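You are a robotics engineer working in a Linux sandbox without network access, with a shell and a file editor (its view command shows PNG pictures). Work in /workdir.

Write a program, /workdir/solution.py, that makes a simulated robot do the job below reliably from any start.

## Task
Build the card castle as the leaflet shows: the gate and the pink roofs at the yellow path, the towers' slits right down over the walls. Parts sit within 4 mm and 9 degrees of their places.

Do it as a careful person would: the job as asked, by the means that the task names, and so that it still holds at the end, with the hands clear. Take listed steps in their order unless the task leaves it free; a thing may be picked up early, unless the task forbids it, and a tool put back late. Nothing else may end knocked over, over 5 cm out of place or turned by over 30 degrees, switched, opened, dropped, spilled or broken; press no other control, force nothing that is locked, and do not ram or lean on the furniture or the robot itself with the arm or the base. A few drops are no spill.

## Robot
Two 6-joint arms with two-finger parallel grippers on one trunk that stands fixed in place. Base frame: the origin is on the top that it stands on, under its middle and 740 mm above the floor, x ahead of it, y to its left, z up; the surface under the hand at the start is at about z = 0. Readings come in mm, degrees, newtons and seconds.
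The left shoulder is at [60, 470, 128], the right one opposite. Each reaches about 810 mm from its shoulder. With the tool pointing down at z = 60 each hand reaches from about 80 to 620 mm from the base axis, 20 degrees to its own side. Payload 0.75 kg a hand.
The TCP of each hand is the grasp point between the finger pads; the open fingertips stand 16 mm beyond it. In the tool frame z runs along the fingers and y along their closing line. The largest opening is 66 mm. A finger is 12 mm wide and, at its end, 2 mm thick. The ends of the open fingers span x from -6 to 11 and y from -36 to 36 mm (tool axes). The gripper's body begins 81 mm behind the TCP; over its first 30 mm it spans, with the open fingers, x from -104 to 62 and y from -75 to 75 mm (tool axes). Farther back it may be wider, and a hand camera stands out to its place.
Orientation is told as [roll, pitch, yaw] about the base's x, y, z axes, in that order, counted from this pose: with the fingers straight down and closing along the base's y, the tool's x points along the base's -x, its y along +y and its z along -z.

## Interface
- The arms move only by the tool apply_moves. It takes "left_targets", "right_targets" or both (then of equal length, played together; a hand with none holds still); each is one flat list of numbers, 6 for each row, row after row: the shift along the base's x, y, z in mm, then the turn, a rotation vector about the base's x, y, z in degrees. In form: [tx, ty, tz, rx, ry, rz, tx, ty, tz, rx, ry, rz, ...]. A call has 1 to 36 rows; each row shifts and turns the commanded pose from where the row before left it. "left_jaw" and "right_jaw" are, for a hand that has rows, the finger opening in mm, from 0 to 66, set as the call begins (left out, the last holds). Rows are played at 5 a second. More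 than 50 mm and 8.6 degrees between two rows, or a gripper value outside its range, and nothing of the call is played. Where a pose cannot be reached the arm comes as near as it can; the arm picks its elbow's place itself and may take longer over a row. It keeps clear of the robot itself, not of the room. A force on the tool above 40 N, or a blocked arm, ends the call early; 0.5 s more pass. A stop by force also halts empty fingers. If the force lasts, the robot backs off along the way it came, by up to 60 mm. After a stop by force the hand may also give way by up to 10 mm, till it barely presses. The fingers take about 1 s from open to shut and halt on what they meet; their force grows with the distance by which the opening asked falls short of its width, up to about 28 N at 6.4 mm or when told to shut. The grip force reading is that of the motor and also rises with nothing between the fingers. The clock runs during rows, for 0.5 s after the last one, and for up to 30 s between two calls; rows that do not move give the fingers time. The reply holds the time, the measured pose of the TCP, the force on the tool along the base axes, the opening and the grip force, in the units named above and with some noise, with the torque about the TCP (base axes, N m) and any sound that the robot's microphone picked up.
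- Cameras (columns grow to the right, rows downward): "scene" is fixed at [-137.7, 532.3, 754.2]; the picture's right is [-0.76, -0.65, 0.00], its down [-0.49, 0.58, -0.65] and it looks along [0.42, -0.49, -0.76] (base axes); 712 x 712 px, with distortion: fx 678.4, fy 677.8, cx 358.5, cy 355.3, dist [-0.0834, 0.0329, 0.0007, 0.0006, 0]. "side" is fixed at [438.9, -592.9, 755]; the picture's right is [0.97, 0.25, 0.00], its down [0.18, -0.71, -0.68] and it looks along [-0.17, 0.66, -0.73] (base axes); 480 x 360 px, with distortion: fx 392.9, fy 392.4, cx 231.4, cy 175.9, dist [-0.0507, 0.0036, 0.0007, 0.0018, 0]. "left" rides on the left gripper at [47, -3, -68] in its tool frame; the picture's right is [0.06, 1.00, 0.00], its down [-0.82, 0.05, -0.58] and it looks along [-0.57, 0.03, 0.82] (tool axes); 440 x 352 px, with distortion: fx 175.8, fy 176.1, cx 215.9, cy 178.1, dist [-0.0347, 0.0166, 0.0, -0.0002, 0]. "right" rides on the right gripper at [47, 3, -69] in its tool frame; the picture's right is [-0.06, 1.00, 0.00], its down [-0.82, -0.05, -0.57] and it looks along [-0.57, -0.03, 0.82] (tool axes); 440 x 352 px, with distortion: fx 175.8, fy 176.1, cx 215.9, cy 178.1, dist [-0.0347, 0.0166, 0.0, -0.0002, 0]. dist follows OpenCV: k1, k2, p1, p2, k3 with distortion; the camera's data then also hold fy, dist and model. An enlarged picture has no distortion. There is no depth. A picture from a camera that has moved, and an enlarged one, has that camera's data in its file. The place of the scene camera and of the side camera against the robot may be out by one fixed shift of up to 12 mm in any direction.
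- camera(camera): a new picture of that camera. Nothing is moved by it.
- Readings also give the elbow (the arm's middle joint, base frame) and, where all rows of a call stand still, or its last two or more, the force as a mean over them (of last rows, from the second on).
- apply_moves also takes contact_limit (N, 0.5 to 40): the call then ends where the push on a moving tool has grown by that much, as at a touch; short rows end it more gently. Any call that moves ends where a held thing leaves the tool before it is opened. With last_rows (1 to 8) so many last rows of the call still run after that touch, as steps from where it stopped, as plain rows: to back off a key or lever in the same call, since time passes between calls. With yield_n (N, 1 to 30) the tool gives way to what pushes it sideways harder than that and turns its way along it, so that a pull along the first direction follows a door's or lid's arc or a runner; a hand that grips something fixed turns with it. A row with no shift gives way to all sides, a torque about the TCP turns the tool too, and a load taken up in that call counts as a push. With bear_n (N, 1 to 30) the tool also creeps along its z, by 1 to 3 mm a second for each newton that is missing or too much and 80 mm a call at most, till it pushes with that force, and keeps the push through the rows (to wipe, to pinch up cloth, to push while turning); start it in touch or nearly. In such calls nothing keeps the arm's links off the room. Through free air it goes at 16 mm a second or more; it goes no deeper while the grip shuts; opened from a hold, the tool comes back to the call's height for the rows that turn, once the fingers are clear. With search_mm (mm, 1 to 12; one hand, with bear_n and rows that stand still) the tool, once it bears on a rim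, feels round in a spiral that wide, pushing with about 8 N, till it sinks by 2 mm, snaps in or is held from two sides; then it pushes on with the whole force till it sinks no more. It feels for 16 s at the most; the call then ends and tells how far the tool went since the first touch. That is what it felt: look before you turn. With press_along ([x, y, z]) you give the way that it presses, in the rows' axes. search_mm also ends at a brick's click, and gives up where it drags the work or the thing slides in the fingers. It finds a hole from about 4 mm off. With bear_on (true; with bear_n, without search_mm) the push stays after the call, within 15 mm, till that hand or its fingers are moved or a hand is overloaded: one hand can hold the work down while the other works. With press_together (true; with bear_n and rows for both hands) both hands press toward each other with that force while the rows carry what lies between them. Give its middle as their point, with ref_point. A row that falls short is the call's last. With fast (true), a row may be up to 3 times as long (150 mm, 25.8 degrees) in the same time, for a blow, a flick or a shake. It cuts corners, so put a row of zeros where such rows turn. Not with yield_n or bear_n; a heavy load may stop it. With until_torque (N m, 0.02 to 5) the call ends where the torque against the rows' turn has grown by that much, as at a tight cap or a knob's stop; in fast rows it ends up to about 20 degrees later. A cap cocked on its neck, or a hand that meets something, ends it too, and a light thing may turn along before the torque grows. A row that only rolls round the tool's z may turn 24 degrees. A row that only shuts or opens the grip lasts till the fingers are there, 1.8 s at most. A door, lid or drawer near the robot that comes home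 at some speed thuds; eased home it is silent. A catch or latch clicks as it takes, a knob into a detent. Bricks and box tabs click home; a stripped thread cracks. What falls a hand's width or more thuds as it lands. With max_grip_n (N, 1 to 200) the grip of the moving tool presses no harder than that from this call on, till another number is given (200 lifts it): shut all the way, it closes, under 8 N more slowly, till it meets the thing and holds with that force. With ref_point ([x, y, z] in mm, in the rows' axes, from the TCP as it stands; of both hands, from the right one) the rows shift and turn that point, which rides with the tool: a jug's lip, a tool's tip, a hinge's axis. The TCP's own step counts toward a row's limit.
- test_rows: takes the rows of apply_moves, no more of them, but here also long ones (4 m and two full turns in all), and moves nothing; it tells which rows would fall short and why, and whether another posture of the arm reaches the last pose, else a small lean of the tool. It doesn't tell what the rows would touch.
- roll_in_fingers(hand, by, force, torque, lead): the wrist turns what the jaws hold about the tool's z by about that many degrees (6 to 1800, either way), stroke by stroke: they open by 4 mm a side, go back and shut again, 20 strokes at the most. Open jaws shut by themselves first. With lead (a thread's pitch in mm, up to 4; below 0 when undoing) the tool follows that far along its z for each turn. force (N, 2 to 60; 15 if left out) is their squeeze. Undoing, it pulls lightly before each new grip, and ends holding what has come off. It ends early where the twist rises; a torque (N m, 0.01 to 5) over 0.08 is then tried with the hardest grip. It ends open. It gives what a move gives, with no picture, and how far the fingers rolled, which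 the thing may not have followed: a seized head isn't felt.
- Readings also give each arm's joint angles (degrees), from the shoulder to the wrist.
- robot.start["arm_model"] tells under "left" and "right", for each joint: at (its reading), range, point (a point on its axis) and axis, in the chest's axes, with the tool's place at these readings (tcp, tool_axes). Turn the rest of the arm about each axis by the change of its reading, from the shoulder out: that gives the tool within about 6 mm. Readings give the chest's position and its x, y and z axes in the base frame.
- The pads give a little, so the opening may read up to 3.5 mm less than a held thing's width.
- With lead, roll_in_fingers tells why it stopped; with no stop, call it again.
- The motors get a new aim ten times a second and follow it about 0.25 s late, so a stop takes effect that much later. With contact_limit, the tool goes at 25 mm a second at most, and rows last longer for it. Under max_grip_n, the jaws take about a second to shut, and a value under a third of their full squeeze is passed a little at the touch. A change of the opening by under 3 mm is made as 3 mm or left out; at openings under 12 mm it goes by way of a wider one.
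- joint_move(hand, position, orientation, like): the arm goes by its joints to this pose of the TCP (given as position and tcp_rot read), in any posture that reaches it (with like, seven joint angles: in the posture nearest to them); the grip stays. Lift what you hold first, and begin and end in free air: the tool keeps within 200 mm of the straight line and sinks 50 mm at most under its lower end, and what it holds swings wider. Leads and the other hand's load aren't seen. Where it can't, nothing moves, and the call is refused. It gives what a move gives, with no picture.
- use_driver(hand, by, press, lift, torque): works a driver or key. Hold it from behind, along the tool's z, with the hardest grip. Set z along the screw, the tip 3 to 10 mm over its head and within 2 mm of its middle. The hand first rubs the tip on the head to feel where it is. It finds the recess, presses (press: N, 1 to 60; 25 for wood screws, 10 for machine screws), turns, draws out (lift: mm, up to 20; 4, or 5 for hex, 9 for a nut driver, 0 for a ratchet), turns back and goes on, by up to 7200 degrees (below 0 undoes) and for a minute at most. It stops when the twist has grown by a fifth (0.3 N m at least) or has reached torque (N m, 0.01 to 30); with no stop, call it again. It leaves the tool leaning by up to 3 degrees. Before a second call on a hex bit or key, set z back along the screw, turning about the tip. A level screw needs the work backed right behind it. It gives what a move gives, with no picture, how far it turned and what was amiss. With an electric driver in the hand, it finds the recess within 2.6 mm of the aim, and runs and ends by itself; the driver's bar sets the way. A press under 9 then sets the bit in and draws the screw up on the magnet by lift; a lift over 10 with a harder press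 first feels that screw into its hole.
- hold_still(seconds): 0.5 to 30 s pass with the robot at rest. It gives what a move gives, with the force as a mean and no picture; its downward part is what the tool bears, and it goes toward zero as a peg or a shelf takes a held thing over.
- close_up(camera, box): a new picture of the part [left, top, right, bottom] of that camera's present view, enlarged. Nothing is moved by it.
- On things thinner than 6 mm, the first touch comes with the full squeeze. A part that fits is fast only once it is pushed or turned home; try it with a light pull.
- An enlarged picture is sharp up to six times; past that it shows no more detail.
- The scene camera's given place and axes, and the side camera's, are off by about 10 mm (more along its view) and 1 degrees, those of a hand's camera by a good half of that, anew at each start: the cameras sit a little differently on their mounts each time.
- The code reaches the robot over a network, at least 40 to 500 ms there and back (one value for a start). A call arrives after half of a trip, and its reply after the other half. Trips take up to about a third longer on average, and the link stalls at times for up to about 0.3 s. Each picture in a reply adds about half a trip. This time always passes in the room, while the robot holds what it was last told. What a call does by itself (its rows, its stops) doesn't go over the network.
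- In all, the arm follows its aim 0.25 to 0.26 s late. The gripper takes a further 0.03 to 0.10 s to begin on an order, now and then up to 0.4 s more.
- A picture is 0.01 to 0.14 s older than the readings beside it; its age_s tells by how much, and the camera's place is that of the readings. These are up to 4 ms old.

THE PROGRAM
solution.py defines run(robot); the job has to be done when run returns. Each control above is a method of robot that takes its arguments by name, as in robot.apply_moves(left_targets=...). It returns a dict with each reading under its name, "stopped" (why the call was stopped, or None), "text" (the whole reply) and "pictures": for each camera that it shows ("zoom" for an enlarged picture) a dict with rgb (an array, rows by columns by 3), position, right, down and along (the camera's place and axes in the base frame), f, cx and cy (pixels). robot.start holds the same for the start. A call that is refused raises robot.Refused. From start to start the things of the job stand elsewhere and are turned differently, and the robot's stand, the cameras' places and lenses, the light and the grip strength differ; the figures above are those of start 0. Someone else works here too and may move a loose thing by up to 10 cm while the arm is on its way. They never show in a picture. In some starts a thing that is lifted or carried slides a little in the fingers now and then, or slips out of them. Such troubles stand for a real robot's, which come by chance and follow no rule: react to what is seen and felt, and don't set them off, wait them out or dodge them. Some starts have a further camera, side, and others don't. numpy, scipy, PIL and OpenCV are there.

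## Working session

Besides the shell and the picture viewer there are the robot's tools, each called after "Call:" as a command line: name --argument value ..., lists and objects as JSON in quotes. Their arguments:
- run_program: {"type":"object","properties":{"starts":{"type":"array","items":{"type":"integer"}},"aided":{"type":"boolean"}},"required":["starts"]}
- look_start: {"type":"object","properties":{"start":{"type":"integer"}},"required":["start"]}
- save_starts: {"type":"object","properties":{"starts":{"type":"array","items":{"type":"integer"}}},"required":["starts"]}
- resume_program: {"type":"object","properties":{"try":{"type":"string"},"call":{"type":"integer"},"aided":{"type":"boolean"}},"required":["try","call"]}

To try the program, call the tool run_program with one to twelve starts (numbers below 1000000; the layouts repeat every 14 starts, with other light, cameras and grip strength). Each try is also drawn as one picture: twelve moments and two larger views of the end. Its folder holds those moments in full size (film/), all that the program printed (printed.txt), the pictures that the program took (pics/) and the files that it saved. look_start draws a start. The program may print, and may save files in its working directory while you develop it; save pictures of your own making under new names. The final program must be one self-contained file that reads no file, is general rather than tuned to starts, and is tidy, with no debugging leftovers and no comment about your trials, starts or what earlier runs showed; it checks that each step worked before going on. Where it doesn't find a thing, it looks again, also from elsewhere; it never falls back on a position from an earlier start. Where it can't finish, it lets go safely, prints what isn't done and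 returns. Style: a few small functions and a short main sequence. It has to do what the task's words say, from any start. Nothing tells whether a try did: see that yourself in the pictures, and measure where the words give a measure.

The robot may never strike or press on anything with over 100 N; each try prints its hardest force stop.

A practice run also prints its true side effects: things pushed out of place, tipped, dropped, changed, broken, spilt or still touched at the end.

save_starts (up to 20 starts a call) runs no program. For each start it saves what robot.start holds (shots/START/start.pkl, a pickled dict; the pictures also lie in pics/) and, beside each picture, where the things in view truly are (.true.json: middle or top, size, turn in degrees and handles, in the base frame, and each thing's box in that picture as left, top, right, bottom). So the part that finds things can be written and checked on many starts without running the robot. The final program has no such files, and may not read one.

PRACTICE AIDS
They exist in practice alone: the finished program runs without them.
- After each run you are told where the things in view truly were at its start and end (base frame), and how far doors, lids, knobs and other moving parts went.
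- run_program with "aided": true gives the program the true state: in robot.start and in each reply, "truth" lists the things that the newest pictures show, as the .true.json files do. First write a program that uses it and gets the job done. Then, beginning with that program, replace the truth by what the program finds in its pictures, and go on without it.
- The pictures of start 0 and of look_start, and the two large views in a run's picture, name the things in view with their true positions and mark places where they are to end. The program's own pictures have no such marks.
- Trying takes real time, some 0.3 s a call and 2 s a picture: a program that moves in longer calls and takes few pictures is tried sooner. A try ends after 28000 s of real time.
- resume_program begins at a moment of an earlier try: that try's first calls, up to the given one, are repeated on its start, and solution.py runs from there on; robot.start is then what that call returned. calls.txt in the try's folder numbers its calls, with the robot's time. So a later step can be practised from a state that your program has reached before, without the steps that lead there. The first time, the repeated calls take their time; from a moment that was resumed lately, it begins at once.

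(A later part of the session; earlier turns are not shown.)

```bash
cd /workdir; cat src/a_geom.py src/b_vision.py src/c_models.py
```

```text
import contextlib
import itertools

import cv2
import numpy as np
from scipy.ndimage import gaussian_filter, map_coordinates
from scipy.optimize import least_squares
from scipy.spatial import ConvexHull, cKDTree
from scipy.spatial.transform import Rotation

# ---------------------------------------------------------------- geometry (mm, degrees)

X, Y, Z = np.eye(3)


def unit(v):
    return v / np.maximum(np.linalg.norm(v, axis=-1, keepdims=True), 1e-9)


def frame(turn=(0, 0, 0), at=(0, 0, 0)):
    """A 4 x 4 pose from a rotation (matrix or rotation vector) and a place."""
    T = np.eye(4)
    T[:3, :3] = turn if np.ndim(turn) == 2 else cv2.Rodrigues(np.radians(np.asarray(turn, float)))[0]
    T[:3, 3] = at
    return T


def inv(T):
    return np.linalg.inv(T)


def apply(T, points):
    return np.asarray(points, float) @ T[:3, :3].T + T[:3, 3]


def shifted(T, by):
    return frame(at=by) @ T


def gap(A, B):
    """The shift and the rotation vector that take pose A to pose B."""
    turn = Rotation.from_matrix(B[:3, :3] @ A[:3, :3].T).as_rotvec(degrees=True)
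    return np.r_[B[:3, 3] - A[:3, 3], turn]


def nudged(T, step):
    return frame(frame(step[3:])[:3, :3] @ T[:3, :3], T[:3, 3] + step[:3])


def angle(a, b):
    return np.degrees(np.arccos(np.clip(unit(a) @ unit(b), -1, 1)))


def heading(v):
    return np.degrees(np.arctan2(v[1], v[0]))


def wrap(a):
    return (a + 180) % 360 - 180


def grid(*axes):
    return np.stack(np.meshgrid(*axes, indexing="ij"), -1).reshape(-1, len(axes)).astype(float)


# ---------------------------------------------------------------- pictures and colours

# Each paint is a stretch in the plane of log(red / green), log(blue / green), with a spread.
PAINTS = {
    "green": ((-0.25, -0.17), (-0.42, -0.32), 0.08),
    "wood": ((0.13, -0.20), (0.28, -0.48), 0.08),
    "yellow": ((0.14, -0.55), (0.25, -1.00), 0.08),
    "white": ((0.03, -0.01), (0.08, -0.08), 0.045),
    "rim": ((0.01, -0.02), (0.10, -0.06), 0.07),
    "table": ((0.00, 0.03), (-0.02, 0.08), 0.03),
    "lilac": ((0.13, 0.04), (0.13, 0.15), 0.05),
    "purple": ((0.15, 0.38), (0.42, 0.90), 0.10),
    "pink": ((0.50, 0.26), (0.95, 0.48), 0.11),
    "blue": ((-0.38, 0.22), (-0.75, 0.38), 0.11),
    "hole": ((0.05, -0.10), (0.30, -0.50), 0.12),
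    "black": ((0.00, 0.00), (0.03, 0.00), 0.12),
}
NAMES = list(PAINTS)


def likeness(colour, paint):
    """How much like the paint (0 to 1) colours of [log brightness, two tints] are."""
    start, end, spread = PAINTS[paint]
    way = np.subtract(end, start, dtype=np.float32)
    off = colour[..., 1:] - np.float32(start)
    off = off - np.clip(off @ way / (way @ way), 0, 1)[..., None] * way
    light = colour[..., 0]
    glare = np.clip((light - 5.2) / 0.25, 0, 1)  # it washes tints out
    fitting = (4.45 - light if paint in ("hole", "black") else light - 3.6) / 0.4
    fitting = np.clip(fitting, 0, 1) * (1 - glare * (paint == "table"))
    return np.exp(-(off ** 2).sum(-1) / (2 * (spread + 0.04 * glare * (paint != "lilac")) ** 2)) * fitting


class View:
    """A picture, its lens, and the camera's pose."""

    def __init__(self, picture, pose=None, cast=(0, 0)):
        rgb = cv2.GaussianBlur(picture["rgb"].astype(np.float32), (0, 0), 0.6) + 8
        log = np.log(rgb)
        self.colour = np.dstack([np.log(rgb.mean(2)), log[..., 0] - log[..., 1] - cast[0],
                                 log[..., 2] - log[..., 1] - cast[1]]).astype(np.float32)
        self.size = np.array(rgb.shape[1::-1])
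        self.focal = np.array([picture["f"], picture.get("fy", picture["f"])])
        self.centre = np.array([picture["cx"], picture["cy"]])
        self.dist = np.array(picture.get("dist", np.zeros(5)), float)
        axes = np.array([picture["right"], picture["down"], picture["along"]]).T
        self.pose = frame(Rotation.from_matrix(axes).as_matrix(), picture["position"]) if pose is None else pose
        self.hand = []
        self.picture = picture  # dev

    @property
    def eye(self):
        return self.pose[:3, 3]

    def move(self, change):
        self.pose, self.hand = change @ self.pose, [(solids, change @ pose) for solids, pose in self.hand]

    def project(self, points):
        local = (points - self.eye) @ self.pose[:3, :3]
        flat = np.clip(local[..., :2] / np.maximum(local[..., 2:], 1e-3), -2, 2)
        x, y = flat[..., 0], flat[..., 1]
        k1, k2, p1, p2, _ = self.dist
        rr = x * x + y * y
        swell = 1 + rr * (k1 + rr * k2)
        bent = np.stack([x * swell + 2 * p1 * x * y + p2 * (rr + 2 * x * x),
                         y * swell + 2 * p2 * x * y + p1 * (rr + 2 * y * y)], -1)
        return bent * self.focal + self.centre

    def rays(self, pixels):
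        flat = ((pixels - self.centre) / self.focal).reshape(-1, 1, 2)
        flat = cv2.undistortPoints(flat, np.eye(3), self.dist).reshape(-1, 2)
        return unit(np.c_[flat, np.ones(len(flat))] @ self.pose[:3, :3].T)

    def holds(self, pixels, margin=2):
        return ((pixels > margin) & (pixels < self.size - 1 - margin)).all(-1)

    def sample(self, pixels, image=None):
        image = self.colour if image is None else image
        flat = pixels.astype(np.float32).reshape(-1, 2)
        flat = np.r_[flat, np.zeros((-len(flat) % 1024, 2), np.float32)].reshape(-1, 1024, 2)
        got = cv2.remap(image, flat, None, cv2.INTER_LINEAR, borderMode=cv2.BORDER_REPLICATE)
        return got.reshape(-1, *image.shape[2:])[:pixels.size // 2].reshape(pixels.shape[:-1] + image.shape[2:])


# ---------------------------------------------------------------- models made of convex solids

class Solid:
    """The convex hull of some corners in one paint, with points strung along its edges."""

    def __init__(self, paint, corners, traced=True, spacing=3.0):
        corners = np.asarray(corners, float)
        hull = ConvexHull(corners)
        self.paint, self.corners = NAMES.index(paint), corners[hull.vertices]
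        self.planes = np.unique(hull.equations.round(5), axis=0)
        self.middle = self.corners.mean(0)
        self.radius = np.linalg.norm(self.corners - self.middle, axis=1).max()
        edges = []
        for face, others in enumerate(hull.neighbors if traced else []):
            for k, other in enumerate(others):
                normals = hull.equations[[face, other], :3]
                if face < other and normals[0] @ normals[1] < 0.99999:
                    a, b = corners[np.delete(hull.simplices[face], k)]
                    length = np.linalg.norm(b - a)
                    count = int(np.ceil(length / spacing)) if length > 0.6 else 0
                    edges += [[a + (b - a) * (i + 0.5) / count, (b - a) / length, *normals] for i in range(count)]
        self.edges = np.array(edges).reshape(-1, 4, 3)

    def depth(self, eye, rays):
        """How far each ray from the eye runs before it enters the solid."""
        slope = rays @ self.planes[:, :3].T
        cross = -(self.planes[:, :3] @ eye + self.planes[:, 3]) / np.where(slope == 0, 1e-12, slope)
        enter = np.where(slope < 0, cross, 0).max(1)
        return np.where(enter < np.where(slope >= 0, cross, np.inf).min(1), enter, np.inf)


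def outside(planes, points):
    """About how far points lie outside a convex shape; below zero inside it."""
    return (points @ planes[:, :3].T + planes[:, 3]).max(-1)


def cast_rays(scene, eye, rays):
    """The solid that each ray meets first in a scene of (solids, pose): its number and its paint."""
    nearest, number, paint = np.full(len(rays), np.inf), np.full(len(rays), -1), np.full(len(rays), -1)
    count = 0
    for solids, pose in scene:
        local_eye, local_rays = (eye - pose[:3, 3]) @ pose[:3, :3], rays @ pose[:3, :3]
        middles = np.array([solid.middle for solid in solids]) - local_eye
        spare = (middles ** 2).sum(1) - [solid.radius ** 2 for solid in solids]
        passing = (middles @ local_rays.T) ** 2 > spare[:, None]
        for k in np.flatnonzero(passing.any(1)):
            near = np.flatnonzero(passing[k])
            depth = solids[k].depth(local_eye, local_rays[near])
            hit = near[depth < nearest[near]]
            nearest[hit], number[hit], paint[hit] = depth[depth < nearest[near]], count + k, solids[k].paint
        count += len(solids)
    return number, paint


def outline(view, solids, pose, others=()):
    """The model's visible outline points: place, outward direction in the picture, paint inside and outside."""
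    eye, rows, owners = apply(inv(pose), view.eye), [], []
    for number, solid in enumerate(solids):
        facing = np.einsum("ijk,ik->ij", solid.edges[:, 2:], eye - solid.edges[:, 0])
        rows.append(solid.edges[facing[:, 0] * facing[:, 1] < 0])
        owners += [number] * len(rows[-1])
    rows, owners = np.concatenate(rows), np.array(owners, int)
    points = apply(pose, rows[:, 0])
    pixels = view.project(points)
    along = unit(view.project(apply(pose, rows[:, 0] + 0.1 * rows[:, 1])) - pixels)
    out = along[:, ::-1] * [1, -1]
    bulge = view.project(apply(pose, rows[:, 0] + 0.1 * unit(rows[:, 2] + rows[:, 3]))) - pixels
    out *= np.sign((bulge * out).sum(1))[:, None]
    keep = np.flatnonzero(view.holds(pixels, 4))
    keep = keep[np.unique((pixels[keep] // 2.5) @ [1, 1000], return_index=True)[1]]
    if not len(keep):
        return rows[keep, 0], out[keep], owners[keep], owners[keep]
    scene = [(solids, pose), *others, *view.hand]
    rays = view.rays(np.r_[pixels[keep] - 1.2 * out[keep], pixels[keep] + 1.5 * out[keep]])
    number, paint = (a.reshape(2, -1) for a in cast_rays(scene, view.eye, rays))
    seen = (number[0] == owners[keep]) & (paint[0] != paint[1]) & (paint[1] != NAMES.index("black"))
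    return rows[keep[seen], 0], out[keep[seen]], paint[0, seen], paint[1, seen]


def edge_offsets(view, pixels, out, inside, outside, reach):
    """Across each outline point, the best few colour steps: their offsets in pixels and their merits."""
    steps = np.arange(-reach - 3, reach + 3.1, 0.5)
    lines = pixels[:, None] + steps[None, :, None] * out[:, None]
    side = (out[:, ::-1] * [1, -1])[:, None]
    colour = sum(view.sample(lines + k * side) for k in (-1, 0, 1)) / 3
    own, next_to = np.zeros(colour.shape[:2]), np.full(colour.shape[:2], 1.0)
    for paint in set(inside) | set(outside[outside >= 0]):
        for like, lines_of in ((own, inside == paint), (next_to, outside == paint)):
            like[lines_of] = likeness(colour[lines_of], NAMES[paint])
            if NAMES[paint] == "lilac":  # green light off the base turns it grey
                like[lines_of] = np.maximum(like[lines_of], 0.55 * likeness(colour[lines_of], "table"))
    linear = np.exp(colour[..., :1] + np.dstack([colour[..., 1], 0 * colour[..., 1], colour[..., 2]])
                    - colour[..., 1:].sum(-1, keepdims=True) / 3)
    rise = np.linalg.norm(linear[:, 7:-5] - linear[:, 5:-7], axis=-1)
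    step = np.linalg.norm((colour[:, 9:-3] - colour[:, 3:-9]) * [1, 2.5, 2.5], axis=-1)
    before, after = np.maximum(own[:, :-12], own[:, 2:-10]), np.minimum(own[:, 12:], own[:, 10:-2])
    beyond = np.maximum(next_to[:, 12:], next_to[:, 10:-2])
    merit = np.clip(step / 0.3 - 0.15, 0, 1) * before * (1 - 0.75 * after) * (0.4 + 0.6 * beyond)
    merit *= view.holds(lines[:, 6:-6], 1)
    low, top, high = rise[:, :-2], rise[:, 1:-1], rise[:, 2:]
    merit = merit[:, 1:-1] * ((top >= low) & (top > high))
    place = steps[7:-7] + 0.25 * np.clip((high - low) / np.maximum(2 * top - low - high, 1e-6), -1, 1)
    best = np.argsort(-merit, axis=1)[:, :3]
    return np.take_along_axis(place, best, 1), np.take_along_axis(merit, best, 1)


class Fit:
    """A fitted pose, the share of its outline that was found, their number and how firmly they fix it."""

    def __init__(self, pose, share=0.0, count=0, firmness=np.zeros((6, 6))):
        self.pose, self.share, self.count, self.firmness = pose, share, count, firmness


def pixel_rates(view, points, out, origin):
    """How far outline points move outward in the picture for each mm and degree that the model moves."""
    moved = view.project(points[:, None] + 0.01 * np.eye(3)) - view.project(points)[:, None]
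    shift = np.einsum("ijk,ik->ij", moved, out) / 0.01
    return np.c_[shift, np.radians(np.cross(points - origin, shift))]


def fit_model(views, solids, guess, doubt, others=(), reaches=(8, 4, 3), start=None):
    """Move a model onto its edges in the pictures; doubt is the guess's spread in mm and degrees."""
    prior = np.diag(1 / np.square(doubt, dtype=float)) if np.ndim(doubt) == 1 else doubt
    pose, result = guess if start is None else start, Fit(guess)
    for reach in reaches:
        marks = []
        for view in views:
            points, out, inside, outside = outline(view, solids, pose, others)
            if len(points):
                pixels = view.project(apply(pose, points))
                offsets, merits = edge_offsets(view, pixels, out, inside, outside, reach)
                marks.append((view, points, out, offsets + (pixels * out).sum(1)[:, None], merits))
        if not marks:
            return Fit(guess)
        merits = np.concatenate([m[4] for m in marks])
        for width in np.geomspace(reach * 0.7, max(0.6, reach * 0.2), 6):
            misses = np.concatenate([found - (view.project(apply(pose, points)) * out).sum(1)[:, None]
                                     for view, points, out, found, _ in marks])
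            rates = np.concatenate([pixel_rates(view, apply(pose, points), out, pose[:3, 3])
                                    for view, points, out, _, _ in marks])
            weights = merits / (1 + (misses / width) ** 2) ** 2
            best = np.arange(len(misses)), weights.argmax(1)
            trust = weights[best] * 0.3 / max(1, width) ** 2
            firmness = rates.T @ (rates * trust[:, None])
            pull = rates.T @ (trust * misses[best]) + prior @ gap(pose, guess)
            pose = nudged(pose, np.linalg.solve(firmness + prior, pull))
        good = (np.abs(misses[best]) < 1.2) & (merits[best] > 0.15)
        result = Fit(pose, good.mean(), good.sum(), firmness)
    return result


# ---------------------------------------------------------------- the shapes of the kit and of the fingers

FLOOR, PITCH = 12.0, 65.0  # the base plate's top; how far slots and discs lie from its middle
RAIL_TOP, WALL_SHOULDER, WALL_TOP = 8.2, 55.0, 64.0
TOWER_RADIUS, TOWER_BORE, TOWER_TOP, SLIT_TOP = 22.0, 20.5, 95.0, 56.3
RACK_PITCH = 45.0
ROOF_RADIUS, ROOF_PLUG, ROOF_TOP = 26.0, 8.2, 65.0


def rings(*levels, count=32):
    """The corners of circles round z, each given as radius and height."""
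    turn = np.linspace(0, 2 * np.pi, count, endpoint=False)
    return np.concatenate([np.c_[r * np.cos(turn), r * np.sin(turn), np.full(count, z)] for r, z in levels])


def base_model():
    """The base, with its path toward -y."""
    film = [FLOOR, FLOOR + 0.05]
    path = [(side * x, y, z) for side in (-1, 1) for x, y in ((24, -99.6), (18, -70)) for z in film]
    solids = [Solid("green", grid([-99.6, 99.6], [-99.6, 99.6], [0, FLOOR]), spacing=4),
              Solid("white", grid([-60, 60], [-60, 60], film), spacing=4), Solid("yellow", path, traced=False)]
    disc = rings((19.6, 0), (19.6, 3.7), (17.1, 6.2)) + [PITCH, PITCH, FLOOR]
    rail = [(2.3, 0), (7.05, 0), (7.05, RAIL_TOP), (3.6, RAIL_TOP), (2.3, RAIL_TOP - 1.3)]
    rails = [[(x, PITCH + side * y, FLOOR + z) for x in (-34, 34) for y, z in rail] for side in (-1, 1)]
    return solids + [Solid("wood", apply(frame(90 * k * Z), shape)) for k in range(4) for shape in (disc, *rails)]


def wall_model():
    """A wall standing along x."""
    thick, steps = [-1.5, 1.5], [-53, -38.5, -27.5, -16.5, -5.5, 5.5, 16.5, 27.5, 38.5, 53]
    solids = [Solid("lilac", grid([-53, 53], thick, [6.3, WALL_SHOULDER]), spacing=2),
              Solid("lilac", grid([-44.6, 44.6], thick, [0, 6.3]), spacing=2)]
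    for k, span in enumerate(zip(steps, steps[1:])):
        top = WALL_TOP if k % 2 else WALL_SHOULDER
        solids.append(Solid("rim", grid(span, [-1.52, 1.52], [top - 0.05, top + 0.02]), spacing=2))
        if k % 2:
            solids.append(Solid("lilac", grid(span, thick, [WALL_SHOULDER, top]), spacing=2))
    return solids


def tower_model():
    """A standing tower with its slits toward +x and +y and its windows opposite."""
    def patch(paint, turn, corners):
        slope = max(y for y, _ in corners) / 2 / TOWER_RADIUS
        return [Solid(paint, apply(frame(turn * Z), [(TOWER_RADIUS + lift - slope * y, side * y, z) for y, z in corners
                                                     for lift in (0.2, 0.22)]), spacing=2) for side in (-1, 1)]

    solids = [Solid("white", rings((TOWER_RADIUS, 0), (TOWER_RADIUS, TOWER_TOP), count=48), spacing=2)]
    for paint, r, half in (("wood", TOWER_RADIUS, 0.03), ("hole", TOWER_BORE, 0.06)):
        solids += [Solid(paint, rings((r, z - half), (r, z + half), count=48), spacing=2) for z in (0, TOWER_TOP)]
    for turn in (0, 90):
        solids += patch("hole", turn, [(0, 8), (2.1, 8), (2.1, SLIT_TOP), (0, SLIT_TOP)])
        solids += patch("hole", turn, [(0, 0), (4.5, 0), (2.1, 8), (0, 8)])
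    for sill in (28.4, 62.6):
        arch = [(6.8 * np.cos(t), sill + 14.7 + 6.25 * np.sin(t)) for t in np.linspace(0, np.pi / 2, 5)]
        solids += patch("purple", 225, [(0, sill), (6.8, sill)] + arch)
    return solids


def roof_model(paint, r=26.0, z1=ROOF_PLUG, z2=16.2, z3=19.7, top=ROOF_TOP, rt=1.2, plug=19.2):
    return [Solid(paint, rings((r, z1), (r, z3), (rt, top), count=48), spacing=2),
            Solid("yellow", rings((r + 0.1, z2), (r + 0.1, z3), count=48), spacing=2),
            Solid("hole", rings((plug, 0), (plug, z1)), traced=False)]


def finger_model(opening, grown=0.0):
    """Both fingers in the tool frame, as far back as a hand camera sees them."""
    cuts = [(16 + grown, -1.6, 8.5, -0.08, 1.5), (-24, -15.9, 16.3, 3.9, 19.8), (-70, -30, 32, 3, 26)]
    fingers = []
    for side in (-1, 1):
        corners = [[(x, side * (opening / 2 + y), z) for x in (low - grown, high + grown)
                    for y in (inner - grown, outer + grown)] for z, low, high, inner, outer in cuts]
        fingers += [Solid("black", corners[0] + corners[1], spacing=1.2),
                    Solid("black", corners[1] + corners[2], traced=False)]
    return fingers


def skin(solids, spacing=3.0):
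    """Points all over the surface of some solids."""
    points = []
    for solid in solids:
        for triangle in solid.corners[ConvexHull(solid.corners).simplices]:
            sides = np.linalg.norm(triangle - np.roll(triangle, 1, 0), axis=1)
            a, b, c = np.roll(triangle, -sides.argmin(), 0)
            counts = (np.array([sides.max(), sides.min()]) / spacing * 1.5).astype(int) + 2
            far, across = grid(np.linspace(0, 1, counts[0]), np.linspace(0, 1, counts[1])).T[..., None]
            points.append(b + far * (a + across * (c - a) - b))
    points = np.concatenate(points)
    return points[np.unique(np.round(points / spacing) @ [1, 1e3, 1e6], return_index=True)[1]]


def hand_balls(opening):
    """Balls (x, y, z, radius) that cover the hand in the tool frame; those round its body have room to spare."""
    balls = [(x, y, -94, 23) for x in (-6, 14) for y in range(-60, 61, 15)]
    balls += [(35, 0, -86, 14), (53, 0, -82, 21), (-55, 0, -122, 24), (-5, 0, -125, 38), (0, 0, -160, 38),
              (0, 0, -200, 44)] + [(-85, y, z, 28) for y in (-8, 8) for z in (-114, -124)]
    for back in (1, 5, 10, 17, 26, 38, 52, 68, 85):
        radius, half = min(0.75 + 0.19 * back, 12), min(5 + 0.36 * back, 30)
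        balls += [(3.5 + x * (half - radius), side * (opening / 2 + min(0.75 + 0.28 * back, 14)), 16 - back, radius)
                  for x in (-1, 0, 1) for side in (-1, 1)]
    return np.array(balls, float)


BASE = base_model()
LEAFLET = [Solid("white", grid([0, 3], [-210, 210], [0, 265]) @ [X, Y, Z + 0.717 * X], spacing=8)]
```

```bash
cd /workdir; cat src/d_arm.py src/e_calib.py
```

```text
# ---------------------------------------------------------------- the arms

UPPER_ARM, BEND, FOREARM, HAND = 305.9, 11.24, 300.0, 199.8
TOOL_DOWN = np.diag([-1.0, 1, -1])
SAG = np.array([0, -0.4, -0.45, 0, 0, 0])  # how far a joint at rest is aimed beyond its reading


def spin(axis, degrees):
    """Rotation matrices about x (0), y (1) or z (2)."""
    cos, sin = np.cos(np.radians(degrees)), np.sin(np.radians(degrees))
    a, b = (axis + 1) % 3, (axis + 2) % 3
    R = np.zeros(np.shape(degrees) + (3, 3))
    R[..., axis, axis], R[..., a, a], R[..., b, b], R[..., b, a], R[..., a, b] = 1, cos, cos, sin, -sin
    return R


def shoulder(side):
    return np.array([60.0, 470.0 * side, 128.0])


def tool_pose(side, joints):
    """The tool's pose for joint angles (any number of sets)."""
    q = np.moveaxis(np.asarray(joints, float), -1, 0)
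    waist = spin(2, q[0])
    forearm = waist @ spin(1, q[1] + q[2])
    T = np.tile(np.eye(4), q.shape[1:] + (1, 1))
    T[..., :3, :3] = forearm @ spin(2, q[3]) @ spin(1, q[4]) @ spin(2, q[5])
    T[..., :3, 3] = (shoulder(side) + UPPER_ARM * (waist @ spin(1, q[1] + BEND))[..., 2]
                     + FOREARM * forearm[..., 2] + HAND * T[..., :3, 2])
    return T


def joint_angles(side, T):
    """The joint angles for tool poses (any number); out of reach, the arm is stretched toward them."""
    x, y, z = np.moveaxis(T[..., :3, 3] - HAND * T[..., :3, 2] - shoulder(side), -1, 0)
    reach = np.sqrt(x * x + y * y + z * z)
    waist, slope = np.degrees(np.arctan2(y, x)), np.degrees(np.arctan2(np.hypot(x, y), z))
    upper, lower = (np.degrees(np.arccos(np.clip((a * a + reach ** 2 - b * b) / (2 * a * reach), -1, 1)))
                    for a, b in ((UPPER_ARM, FOREARM), (FOREARM, UPPER_ARM)))
    W = np.swapaxes(spin(2, waist) @ spin(1, slope + lower), -1, -2) @ T[..., :3, :3]
    wrist = np.degrees([np.arctan2(W[..., 1, 2], W[..., 0, 2]), np.arccos(np.clip(W[..., 2, 2], -1, 1)),
                        np.arctan2(W[..., 2, 1], -W[..., 2, 0])])
    return np.stack([waist, slope - upper - BEND, upper + lower + BEND, *wrist], -1)


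def friction(joints):
    """By how many degrees each joint trails its aim; at the shoulder that grows with the reach."""
    reach = UPPER_ARM * np.sin(np.radians(joints[1] + BEND)) + FOREARM * np.sin(np.radians(joints[1] + joints[2]))
    return np.array([0.17, max(0.3, 0.0016 * reach), 0.3, 0.2, 0.22, 0.2])


def pointing(at, turn, lean):
    """A tool pose with the fingers down, leant about their closing line and turned about z."""
    return frame(spin(2, turn) @ spin(1, lean) @ TOOL_DOWN, at)


class Trouble(Exception):
    """Something isn't as planned, so the table has to be looked at afresh."""


class Arm:
    """One arm with its hand camera. Poses are true ones: the readings with the joints' offsets added."""

    def __init__(self, robot, name):
        self.robot, self.name, self.side = robot, name, 1 if name == "left" else -1
        self.offsets, self.cast = np.zeros(6), np.zeros(2)
        self.clear = None  # where its pictures show past the fingers
        self.part = self.held = None  # what it holds, and that part's pose in the hand
        self.note(robot.start)
        self.told, self.sag = self.read, SAG
        self.told_mount = self.mount = inv(self.read) @ View(robot.start["pictures"][name]).pose
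        with contextlib.suppress(robot.Refused):  # aim the motors at the pose that is read
            self.note(robot.joint_move(hand=name, position=robot.start[name + "_position"],
                                       orientation=robot.start[name + "_tcp_rot"],
                                       like=robot.start[name + "_joint angles"]))

    def note(self, reply):
        turn = Rotation.from_euler("xyz", reply[self.name + "_tcp_rot"], degrees=True).as_matrix()
        self.read = frame(turn @ TOOL_DOWN, reply[self.name + "_position"])
        self.opening = reply[self.name + "_gripper_width"]
        self.grip = reply[self.name + "_grip_force"]

    @property
    def joints(self):
        return joint_angles(self.side, self.read) + self.offsets

    @property
    def pose(self):
        return tool_pose(self.side, self.joints)

    def stance(self, x, y, z, turn, lean):
        """A tool pose as given for the left arm, mirrored for the right one."""
        return pointing([x, y * self.side, z], turn * self.side, lean)

    def leeway(self, poses):
        """By how many degrees the joints stay within their ranges at these poses."""
        q = joint_angles(self.side, poses) - self.offsets
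        q[..., 0] *= self.side
        return np.minimum(q - [-76, -90, 28, -150, 15, -173], [64, 68, 160, 150, 124, 173] - q).min(-1)

    def play(self, aims, jaw=None, **options):
        """Play rows that take the motors' aim through these joint angles."""
        rows = []
        for aim in aims:
            start = joint_angles(self.side, self.told)
            way = tool_pose(self.side, np.linspace(start, aim, 9))
            size = max(row_size(a, b) for a, b in zip(way, way[1:]))
            for T in tool_pose(self.side, np.linspace(start, aim, int(8 * size) + 2)[1:]):
                rows.append(gap(self.told, T))
                self.told = T
        if jaw is not None:
            options[self.name + "_jaw"] = float(jaw)
        for first in range(0, len(rows), 36):
            options[self.name + "_targets"] = np.ravel(rows[first:first + 36]).tolist()
            reply = self.robot.apply_moves(**options)
            self.note(reply)
            if reply["stopped"] or "out of reach" in reply["text"]:
                self.told, self.sag = self.read, SAG
                raise Trouble(reply["stopped"] or "out of reach")
        slack = joint_angles(self.side, self.told) - joint_angles(self.side, self.read)
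        self.sag = np.clip(self.sag, slack - friction(self.joints), slack + friction(self.joints))

    def follow(self, path, **options):
        """Move through joint angles, leading each joint by its friction in the way that it goes."""
        path = np.asarray(path)
        steps = np.diff(np.r_[[self.joints], path], axis=0)
        slack = joint_angles(self.side, self.told) + self.offsets - self.joints
        aims = []
        for joints, step in zip(path, steps):
            eager = np.clip(np.abs(step) / (0.25 * friction(joints)), 0, 1)
            slack = slack + eager * (self.sag + np.sign(step) * friction(joints) - slack)
            aims.append(joints - self.offsets + slack)
        self.play(aims, **options)

    def glide(self, goal, pace=12.0, **options):
        """Move the tool in a straight line, by pace mm a row."""
        start = self.pose
        step = gap(start, goal)
        count = int(max(np.linalg.norm(step[:3]), 4 * np.linalg.norm(step[3:])) / pace) + 1
        poses = np.array([nudged(start, step * (k + 1) / count) for k in range(count)])
        self.follow(joint_angles(self.side, poses), **options)

    def swing(self, goal, **options):
        """Move to a pose by the joints' shortest way."""
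        self.follow([joint_angles(self.side, goal)] * 2, **options)

    def set_jaw(self, opening, rows=5, **options):
        self.play([joint_angles(self.side, self.told)] * rows, jaw=opening, **options)

    def look(self, at=None, span=None):
        """A picture of the hand camera; with a point and a span in mm, an enlarged one of that spot."""
        if at is None:
            picture = self.robot.camera(camera=self.name)["pictures"][self.name]
        else:
            whole = View(self.robot.start["pictures"][self.name], self.pose @ self.mount)
            half = whole.size / whole.size[1] * whole.focal * span / 2 / np.linalg.norm(at - whole.eye)
            half = np.clip(half, whole.size / 12, whole.size / 2 - 1)
            middle = np.clip(whole.project(at), half, whole.size - 1 - half)
            box = np.r_[middle - half, middle + half].round().astype(int).tolist()
            picture = self.robot.close_up(camera=self.name, box=box)["pictures"]["zoom"]
        view = View(picture, cast=self.cast)
        self.read = view.pose @ inv(self.told_mount)
        view.arm, view.joints, view.close = self, joint_angles(self.side, self.read), at is not None
        view.pose, view.hand = self.pose @ self.mount, [(finger_model(self.opening, 0.8), self.pose)]
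        return view


def row_size(A, B):
    """The step between two poses as a share of what one row may do."""
    step = gap(A, B)
    return max(np.linalg.norm(step[:3]) / 42, np.linalg.norm(step[3:]) / 7.5)


# ---------------------------------------------------------------- finding out where cameras and hands truly are

def calibrate_camera(arm):
    """Find the hand camera's place on the gripper from the outline of the fingertips; whether they were seen."""
    view, fingers = arm.look(apply(arm.pose, [0, 0, 12]), 110), finger_model(arm.opening)
    view.pose, view.hand = arm.told_mount, []
    view.colour[..., 1:] = 0
    light = view.colour[..., 0].copy()
    points, out = outline(view, fingers, np.eye(4))[:2]
    shifts = grid(np.arange(-18, 19, 1.5), np.arange(-15, 16, 1.5), np.arange(-27, 28, 1.5))
    pixels = view.project(points + shifts[:, None])
    contrast = np.clip(view.sample(pixels + 5 * out, light) - view.sample(pixels - 5 * out, light), -0.6, 0.6)
    fit = max((fit_model([view], fingers, np.eye(4), [5, 5, 5, 0.5, 0.5, 0.5], reaches=(10, 6, 4, 3),
                         start=frame(at=shift)) for shift in shifts[np.argsort(-contrast.sum(1))[:6]]),
              key=lambda fit: fit.count)
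    log("fingers", arm.name, gap(np.eye(4), fit.pose), fit.share, fit.count)
    if fit.share > 0.8:
        arm.mount = inv(fit.pose) @ arm.told_mount
    return fit.share > 0.8


def calibrate_colours(arm, views):
    """Take the colour cast out of the arm's pictures, going by the table's grey, and see what its fingers hide."""
    colours = np.concatenate([view.colour[:150:4, ::4].reshape(-1, 3) for view in views])
    tints = colours[colours[:, 0] > 4.3, 1:]
    usual = np.median(tints, axis=0)
    for radius in (0.15, 0.1, 0.06, 0.04, 0.04, 0.04):
        usual = tints[np.linalg.norm(tints - usual, axis=1) < radius].mean(0)
    arm.cast = np.clip(usual - np.mean(PAINTS["table"][:2], axis=0), -0.16, 0.16)
    for view in views:
        view.colour[..., 1:] -= arm.cast
    bright = np.percentile([view.colour[1:-1, 1:-1, 0] for view in views], 85, axis=0) > 4.55
    arm.clear = cv2.erode(np.pad(bright.astype(np.float32), 1), np.ones((7, 7)))


def find_base(view):
    """The base as one picture shows it, turned by some multiple of 90 degrees; None if it isn't seen."""
    cells = grid(np.arange(-40, 481, 4), np.arange(-320, 321, 4), [FLOOR])
    pixels = view.project(cells)
    green = view.sample(pixels, likeness(view.colour, "green")) * view.holds(pixels)
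    green, best = green.reshape(131, 161).astype(np.float32), (0.0, None)
    square = grid(np.arange(-140, 141, 4), np.arange(-140, 141, 4), [0])
    for turn in range(0, 90, 3):
        ring = np.abs(square @ spin(2, turn)).max(1).reshape(71, 71)
        pattern = np.select([ring < 50, ring < 86, ring < 99, ring < 112], [-0.5, 0.3, 1, -0.8]).astype(np.float32)
        _, score, _, (column, row) = cv2.minMaxLoc(cv2.filter2D(green, -1, pattern, borderType=cv2.BORDER_CONSTANT))
        if score > best[0]:
            best = score, frame(turn * Z, cells[row * 161 + column] * [1, 1, 0])
    if best[0] < 200:
        return None
    fit = fit_model([view], BASE, best[1], [30, 30, 30, 8, 8, 8], reaches=(14, 10, 6, 4, 3))
    return fit if fit.share > 0.5 and fit.count > 120 else None


def calibrate_arms(arms, views):
    """Find the joints' offsets with which all pictures agree on one base, and return the base's pose."""
    seen = [(view, fit) for view in views for fit in [find_base(view)] if fit]
    if len(seen) < 6:
        raise Trouble("the base isn't seen")
    first = min((fit.pose for _, fit in seen), key=lambda T: sum(np.abs(T - f.pose).sum() for _, f in seen))
    first = frame(heading(first[:, 0]) * Z, first[:3, 3] * [1, 1, 0])
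    marks = []
    for view, fit in seen:
        quarters = np.round(wrap(heading(first[:, 0]) - heading(fit.pose[:, 0])) / 90)
        spread = 4 * np.linalg.inv(fit.firmness + 1e-4 * np.eye(6)) + np.diag([0.3, 0.3, 0.3, 0.1, 0.1, 0.1]) ** 2
        marks.append((view, fit.pose @ frame(90 * quarters * Z), np.linalg.cholesky(np.linalg.inv(spread)).T))
    mounts = [arm.mount for arm in arms]
    doubt = np.r_[[3] * 6 + [0.5] * 3 + [0.4] * 3, [3] * 6 + [0.5] * 3 + [0.4] * 3, 99, 99, 0.5, 99]

    def misfit(values):
        base = nudged(first, np.r_[values[24:27], 0, 0, values[27]])
        for arm, mount, own in zip(arms, mounts, values[:24].reshape(2, 12)):
            arm.offsets, arm.mount = own[:6], frame(own[9:], own[6:9]) @ mount
        misses = [weight @ gap(found, view.pose @ inv(camera_pose(view)) @ base) for view, found, weight in marks]
        return np.r_[np.concatenate(misses), values / doubt], base

    values = least_squares(lambda values: misfit(values)[0], np.zeros(28), loss="soft_l1", max_nfev=25).x
    values = least_squares(lambda values: misfit(values)[0], values, loss="cauchy", f_scale=2, max_nfev=8).x
    misses, base = misfit(values)
    log("calibration", len(views), len(seen), values.round(1), np.abs(misses[:-28]).reshape(-1, 6).max(1).round(1))
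    for view in views:
        view.pose = camera_pose(view)
        view.hand = [(view.hand[0][0], view.pose @ inv(view.arm.mount))]
    return path_first(base, views)


def camera_pose(view):
    return tool_pose(view.arm.side, view.joints + view.arm.offsets) @ view.arm.mount


def path_first(base, views):
    """The base's pose with -y toward its yellow path."""
    path = grid([-12, 0, 12], [-92, -85, -78], [FLOOR])
    turned = [base @ frame(90 * k * Z) for k in range(4)]
    return max(turned, key=lambda T: sum(likeness(v.sample(v.project(apply(T, path))), "yellow").sum() for v in views))
```

```bash
cd /workdir; cat src/f_plan.py
```

```text
# ---------------------------------------------------------------- parts, grasps and free ways

class Kind:
    """A kind of part: its shape, how it is held and put in, and the tilts at which it can be left on the table."""

    def __init__(self, name, number, solids, paints, top, width, gape, way_in, turns, rests, pinches):
        self.name, self.number, self.solids, self.paints, self.top = name, number, solids, paints, top
        self.cloud, self.coarse = skin(solids), skin(solids, 12)
        self.hull = np.unique(ConvexHull(np.concatenate([s.corners for s in solids])).equations.round(4), axis=0)
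        self.width, self.gape, self.way_in, self.entry, self.rests = width, gape, way_in, way_in[0][0] - 4, rests
        self.alike = np.array([frame(turn * Z) for turn in turns])
        leans = (0, 8.8, -8.8) if name == "wall" else (0,)  # a slot leaves a wall that much play
        self.leans = np.array([frame(lean * X, 4.5 * Z) @ frame(at=-4.5 * Z) for lean in leans])
        self.grasps, self.costs, self.grazing = (np.array(column) for column in zip(*pinches))


def pinches(point, depth, turns, leans, cost=0.0, grazing=False):
    """Grasps at a point of a part, with their costs: best is a lean that shows the part to the hand camera."""
    return [(pointing(point, turn, lean) @ frame(at=[-3.5, 0, -depth]),
             cost + min((lean + 22) / 22, 2.5) ** 2 + 4 * (lean > 5), grazing) for turn in turns for lean in leans]


def merlon_pinches():
    """Grasps across two merlons. In the grazing ones, for a fallen wall, the fingertips end at its far face."""
    grasps = []
    for x, turn in itertools.product((0, -22, 22), (90, 270)):
        grasps += pinches((x, 0, 59.5), 16, [turn], range(-45, 46, 5), 1.5 * (x != 0))
        for lean in [*range(-90, -30, 5), *range(35, 91, 5)]:
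            cos, sin = np.cos(np.radians(lean)), abs(np.sin(np.radians(lean)))
            far = np.sign(lean * (turn - 180))
            point = x, far * (1.5 - 5 * cos), WALL_SHOULDER + 1.5 + sin * (3 / max(cos, 0.3) - 5)
            grasps += pinches(point, 16, [turn], [lean], 4 + 1.5 * (x != 0), True)
    return grasps


# The way in: heights above the seat, each with the share of the supports' offset that the part follows there.
SHORT_WAY = [(height, 1) for height in (12, 8, 5, 2, 0)]
LONG_WAY = [*((height, 1) for height in (68, 62, 57, 53, 50, 47)), (42, 0.6), (36, 0.2), (27, 0), (18, 0), (9, 0),
            (5, 0), (2, 0), (0, 0)]
ALL_ROUND = range(0, 360, 10)
WALL = Kind("wall", 4, wall_model(), ("lilac",), WALL_TOP, 33, 39, SHORT_WAY, (0, 180), (-90, 90), merlon_pinches())
TOWER = Kind("tower", 4, tower_model(), ("white", "hole", "purple"), TOWER_TOP, 44, 62, LONG_WAY, (0,), (0, 0, 0, 90),
             pinches((0, 0, 80), 12, ALL_ROUND, range(-60, 61, 5))
             + pinches((0, 0, 65), 12, ALL_ROUND, (-90, -75, 75, 90)))
BLUE, PINK = (Kind(paint + " roof", 2, roof_model(paint), (paint,), ROOF_TOP, 52, 66, SHORT_WAY, ALL_ROUND,
                   (0, 0, 12, 24, 120), pinches((0, 0, 15), 12, ALL_ROUND, [*range(-75, 76, 5), -120, -105, -90, 90, 105, 120]))
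              for paint in ("blue", "pink"))
KINDS = BLUE, PINK, WALL, TOWER
TUBE = TOWER.solids[:5]  # a tower without its slits and windows
WALL_LOOKALIKES = [flip @ frame(at=by * X) for flip in (np.eye(4), frame(180 * X, WALL_TOP * Z))
                   for by in (-22, -11, 0, 11, 22)]

# Where the parts belong on the base: four slots, four corners and the corners' tops, each from the path round.
PLACES = [frame(90 * k * Z) @ frame(at=at) for at in ([0, -PITCH, FLOOR], [-PITCH, -PITCH, FLOOR],
          [-PITCH, -PITCH, FLOOR + TOWER_TOP - ROOF_PLUG]) for k in range(4)]
STEPS = {"gate": [0], "wall": [1, 2, 3], "tower": [4, 5, 6, 7], "blue roof": [10, 11], "pink roof": [8, 9]}


class Part:
    """A piece of the kit, and the place in the castle that it has been built into, if any."""

    def __init__(self, kind, pose):
        self.kind, self.pose, self.gate, self.place = kind, pose, False, None
        self.suspect = False  # whether trouble may have moved it

    @property
    def name(self):
        return "gate" if self.gate else self.kind.name

    @property
    def middle(self):
        return apply(self.pose, self.kind.top / 2 * Z)

    @property
    def tilt(self):
        return angle(self.pose[:3, 2], Z)


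class Table:
    """All that is known to stand on the table."""

    BASE_CLOUD, LEAFLET_CLOUD = skin(BASE, 4), skin(LEAFLET, 8)
    ROBOT_CLOUD = skin([Solid("black", rings((56, 0), (56, 70)), traced=False),
                        Solid("black", np.r_[rings((42, 70)), rings((60, 450)) - 90 * X], traced=False)]
                       + [Solid("black", rings((r, 0), (r, z)) + shoulder(side) * [1, 1, 0], traced=False)
                          for side in (-1, 1) for r, z in ((105, 22), (78, 165))], 8)

    def __init__(self):
        self.base, self.leaflet, self.spots, self.parts = None, None, None, []
        self.rng = np.random.default_rng(0)

    def loose(self):
        return [part for part in self.parts if part.place is None]

    def built(self):
        return [part for part in self.parts if part.place is not None]

    def move_base(self, pose):
        for part in self.built():
            part.pose = pose @ inv(self.base) @ part.pose
        self.base = pose

    def work_left(self):
        """The leaflet's steps that aren't finished, each with its places that are still empty."""
        steps = [(name, [place for place in places if place not in [part.place for part in self.parts]])
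                 for name, places in STEPS.items()]
        return [(name, places) for name, places in steps if places]

    def seats(self, kind, place):
        return self.base @ PLACES[place] @ kind.alike

    def is_seated(self, part, place):
        gaps = np.array([gap(seat, part.pose) for seat in self.seats(part.kind, place)])
        turn = np.linalg.norm(gaps[:, 3:], axis=1).min()
        return np.linalg.norm(gaps[0, :3]) < 3.3 and turn < (11 if part.kind is WALL else 7.5)

    def is_on_base(self, part):
        return np.abs(apply(inv(self.base) @ part.pose, part.kind.cloud)[:, :2]).max(1).min() < 99

    def of_kind(self, kind):
        return [part for part in self.parts if part.kind is kind]

    def supports(self, place):
        """The built parts that the part for this place has to fit onto."""
        under = () if place < 4 else (place - 4, (place - 1) % 4) if place < 8 else (place - 4,)
        return [part for part in self.parts if part.place in under]

    def obstacles(self, *ignored):
        clouds = [apply(part.pose, part.kind.cloud) for part in self.parts if part not in ignored]
        clouds += [apply(pose, cloud) for pose, cloud in ((self.base, self.BASE_CLOUD), (np.eye(4), self.ROBOT_CLOUD),
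                                                          (self.leaflet, self.LEAFLET_CLOUD)) if pose is not None]
        return cKDTree(np.concatenate(clouds), balanced_tree=False)

    def scenery(self, but=None, base=True):
        return [(part.kind.solids, part.pose) for part in self.parts if part is not but] + [(BASE, self.base)] * base


def clearance(obstacles, poses, balls):
    """For each pose, the least room between the balls and the obstacles or the table top."""
    centres = balls[:, :3] @ np.swapaxes(poses[:, :3, :3], 1, 2) + poses[:, None, :3, 3]
    near = obstacles.query(centres, eps=0.1, distance_upper_bound=70)[0]
    return (np.minimum(near, centres[..., 2] - 2) - balls[:, 3]).min(1)


def raised(poses, heights):
    """The poses at each of these heights above themselves."""
    return np.array([frame(at=height * Z) @ poses for height in heights])


def strain(arm, poses, rise):
    """A cost for working at these poses and up to rise mm above them; infinite where the arm can't."""
    leeway = arm.leeway(raised(poses, (0, rise))).min(0)
    stretch = np.clip(75 - joint_angles(arm.side, poses)[..., 2], 0, None)
    return np.where(leeway > 0.5, np.clip(3.5 - leeway, 0, None) + (stretch / 30) ** 2, np.inf)


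def crowding(obstacles, pose, balls, grazing=False):
    """A cost for the hand's nearness to other things at this pose and on the way down to it."""
    room = clearance(obstacles, raised(pose, (0, 20, 45, 70)), balls[balls[:, 2] < 5] if grazing else balls).min()
    return np.inf if room < 1 else max(0, 8 - room) / 3


def pick_costs(arm, kind, poses):
    """For each grasp, how awkward it is to take a part that is at this pose, or at each of several."""
    picks = poses[..., None, :, :] @ kind.grasps
    costs = kind.costs + strain(arm, picks, 60) + (np.degrees(np.arcsin(picks[..., 2, 1])) / 10) ** 2
    return np.where(picks[..., 2, 2] < -0.4, costs, np.inf)


def move_costs(arm, part, goals):
    """For each grasp and goal, how awkward it is to take the part there."""
    kind, costs = part.kind, pick_costs(arm, part.kind, part.pose)
    usable, table = np.isfinite(costs), np.full((len(costs), len(goals)), np.inf)
    table[usable] = costs[usable, None] + strain(arm, goals @ kind.grasps[usable, None], kind.entry + 20)
    return table


class Move:
    """A plan for one arm to take a part with a grasp to a goal, which may be a place in the castle."""

    def __init__(self, cost, arm, part, number, goal):
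        self.cost, self.arm, self.part, self.goal, self.place = cost, arm, part, goal, None
        self.grasp, self.grazing = part.kind.grasps[number], part.kind.grazing[number]


def plan_move(table, arms, part, goals, extra=0.0):
    """The least awkward way to take the part to one of the goals without touching anything else, or None."""
    kind, obstacles, balls, known = part.kind, table.obstacles(part), hand_balls(part.kind.gape), {}

    def crowded(pose, number):
        key = ((pose @ kind.grasps[number]).round(2) + 0.0).tobytes()
        if key not in known:
            known[key] = crowding(obstacles, pose @ kind.grasps[number], balls, kind.grazing[number])
        return known[key]

    costs = np.concatenate([move_costs(arm, part, goals) + extra for arm in arms])
    best = Move(np.inf, None, part, 0, None)
    for row in np.argsort(costs.min(1)):
        if costs[row].min() >= best.cost - 0.3:
            break
        side, number = divmod(row, len(kind.grasps))
        with_pick = costs[row] + crowded(part.pose, number)
        for column in np.argsort(with_pick)[:40]:
            if with_pick[column] >= best.cost - 0.1:
                break
            cost = with_pick[column] + crowded(goals[column], number)
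            if cost < best.cost:
                best = Move(cost, arms[side], part, number, goals[column])
    return best if best.arm else None


def easiest_goal(table, arm, goals, extra=0.0):
    """The goal to which the arm can best take the part as it sits in the fingers, or None."""
    poses, obstacles, balls = goals @ inv(arm.held), table.obstacles(arm.part), hand_balls(arm.part.kind.gape - 4)
    costs = strain(arm, poses, arm.part.kind.entry + 20) + extra
    for k in np.flatnonzero(np.isfinite(costs)):
        costs[k] += crowding(obstacles, poses[k], balls, arm.part.kind is WALL) + np.linalg.norm(gap(arm.pose, poses[k])[3:]) / 200
    return goals[costs.argmin()] if np.isfinite(costs).any() else None


def resting_poses(table, arms, part, count=300):
    """Poses in which a part can be left out of the way, and how awkward it is to build it in from each."""
    kind, rng = part.kind, table.rng
    room = table.obstacles(part).query(table.spots + [[20 * Z], [70 * Z]])[0].min(0)
    chosen = rng.choice(np.flatnonzero(room >= min(70 if kind is WALL else 48, np.percentile(room, 80))), count)
    tilts, (turns, rolls) = rng.choice(kind.rests, count), rng.uniform(0, 360, (2, count))
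    turned = spin(2, turns) @ spin(0, tilts) @ spin(2, rolls * (kind is not WALL))
    poses = np.array([frame(R, spot - R[:, 2] * [1, 1, 0] * kind.top / 2 - (kind.coarse @ R[2]).min() * Z)
                      for R, spot in zip(turned, table.spots[chosen])])
    seats = np.concatenate([table.seats(kind, place)[::3 if len(kind.alike) > 2 else 1]
                            for place in dict(table.work_left())[part.name]])
    onward = [(pick_costs(arm, kind, poses) + strain(arm, seats[:, None] @ kind.grasps, kind.entry + 20).min(0)).min(1)
              for arm in arms]
    return poses, np.minimum(np.min(onward, axis=0), 20) + np.abs(tilts) / 8 + np.clip(85 - room[chosen], 0, None) / 10


def plan_aside(table, arms, part):
    return plan_move(table, arms, part, *resting_poses(table, arms, part))


def plan_building(table, arms, parts, places):
    """The easiest move in the best pairing of parts and places, or None."""
    moves = {(part, place): plan_move(table, arms, part, table.seats(part.kind, place))
             for part in parts for place in places}
    costs = {pair: move.cost if move else 30 for pair, move in moves.items()}
    pairings = [list(zip(parts, order)) for order in itertools.permutations(places, len(parts))]
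    pairing = min(pairings, key=lambda pairs: sum(costs[pair] for pair in pairs))
    part, place = min(pairing, key=costs.get)
    log("costs", [(part.middle.round()[:2], [round(costs[part, p], 1) for p in places]) for part in parts])
    if costs[part, place] < 30:
        moves[part, place].place = place
        return moves[part, place]


def possible_moves(table, arms):
    """Plans for the next move, from the most to the least wanted; None for each that can't be made."""
    name, places = table.work_left()[0]
    parts = [part for part in table.loose() if part.name == name]
    for part in filter(table.is_on_base, table.loose()):
        if part in parts:
            yield plan_building(table, arms, [part], places)
        yield plan_aside(table, arms, part)
    if parts:
        yield plan_building(table, arms, parts, places)
    for part in parts:
        if part.kind is not WALL or part.tilt > 12:
            yield plan_aside(table, arms, part)
    for part, other in sorted(itertools.product(parts, table.loose()),
                              key=lambda pair: np.linalg.norm(pair[0].middle - pair[1].middle)):
        if other is not part and other.kind is not WALL and np.linalg.norm(part.middle - other.middle) < 150:
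            yield plan_aside(table, arms, other)


def plan_route(arm, goal, obstacles, balls):
    """Joint angles that lead up, across and down to the goal; the shortest such way with room to spare."""
    hub = joint_angles(arm.side, arm.stance(270, 250, 290, -90, 0))
    heights = np.arange(0, 221, 20)
    legs = []
    for end in (arm.pose, goal):
        poses = raised(end, heights)
        room, leeway = clearance(obstacles, poses, balls), arm.leeway(poses)
        fine = (room > min(room[0], 4) - 2) & (leeway > min(leeway[0], 0) - 0.2)
        legs.append(joint_angles(arm.side, poses[:np.r_[fine, False].argmin()]))
    best = -np.inf, None
    for via in ([], [hub]):
        for up, down in sorted(itertools.product(*(range(0, len(leg), 2) for leg in legs)), key=sum):
            corners = [legs[0][up], *via, legs[1][down]]
            if via:
                corners[1] = np.r_[hub[:5], (corners[0][5] + corners[2][5]) / 2]
            across = np.concatenate([np.linspace(a, b, int(np.abs(a - b).max() / 3) + 2)
                                     for a, b in zip(corners, corners[1:])])
            room = clearance(obstacles, tool_pose(arm.side, across), balls).min()
            if room > best[0]:
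                best = room, [*legs[0][1:up + 1], *corners, corners[-1], *legs[1][:down][::-1]]
            if room > 18:
                return best[1]
    return best[1] if best[0] > 3 else None
```

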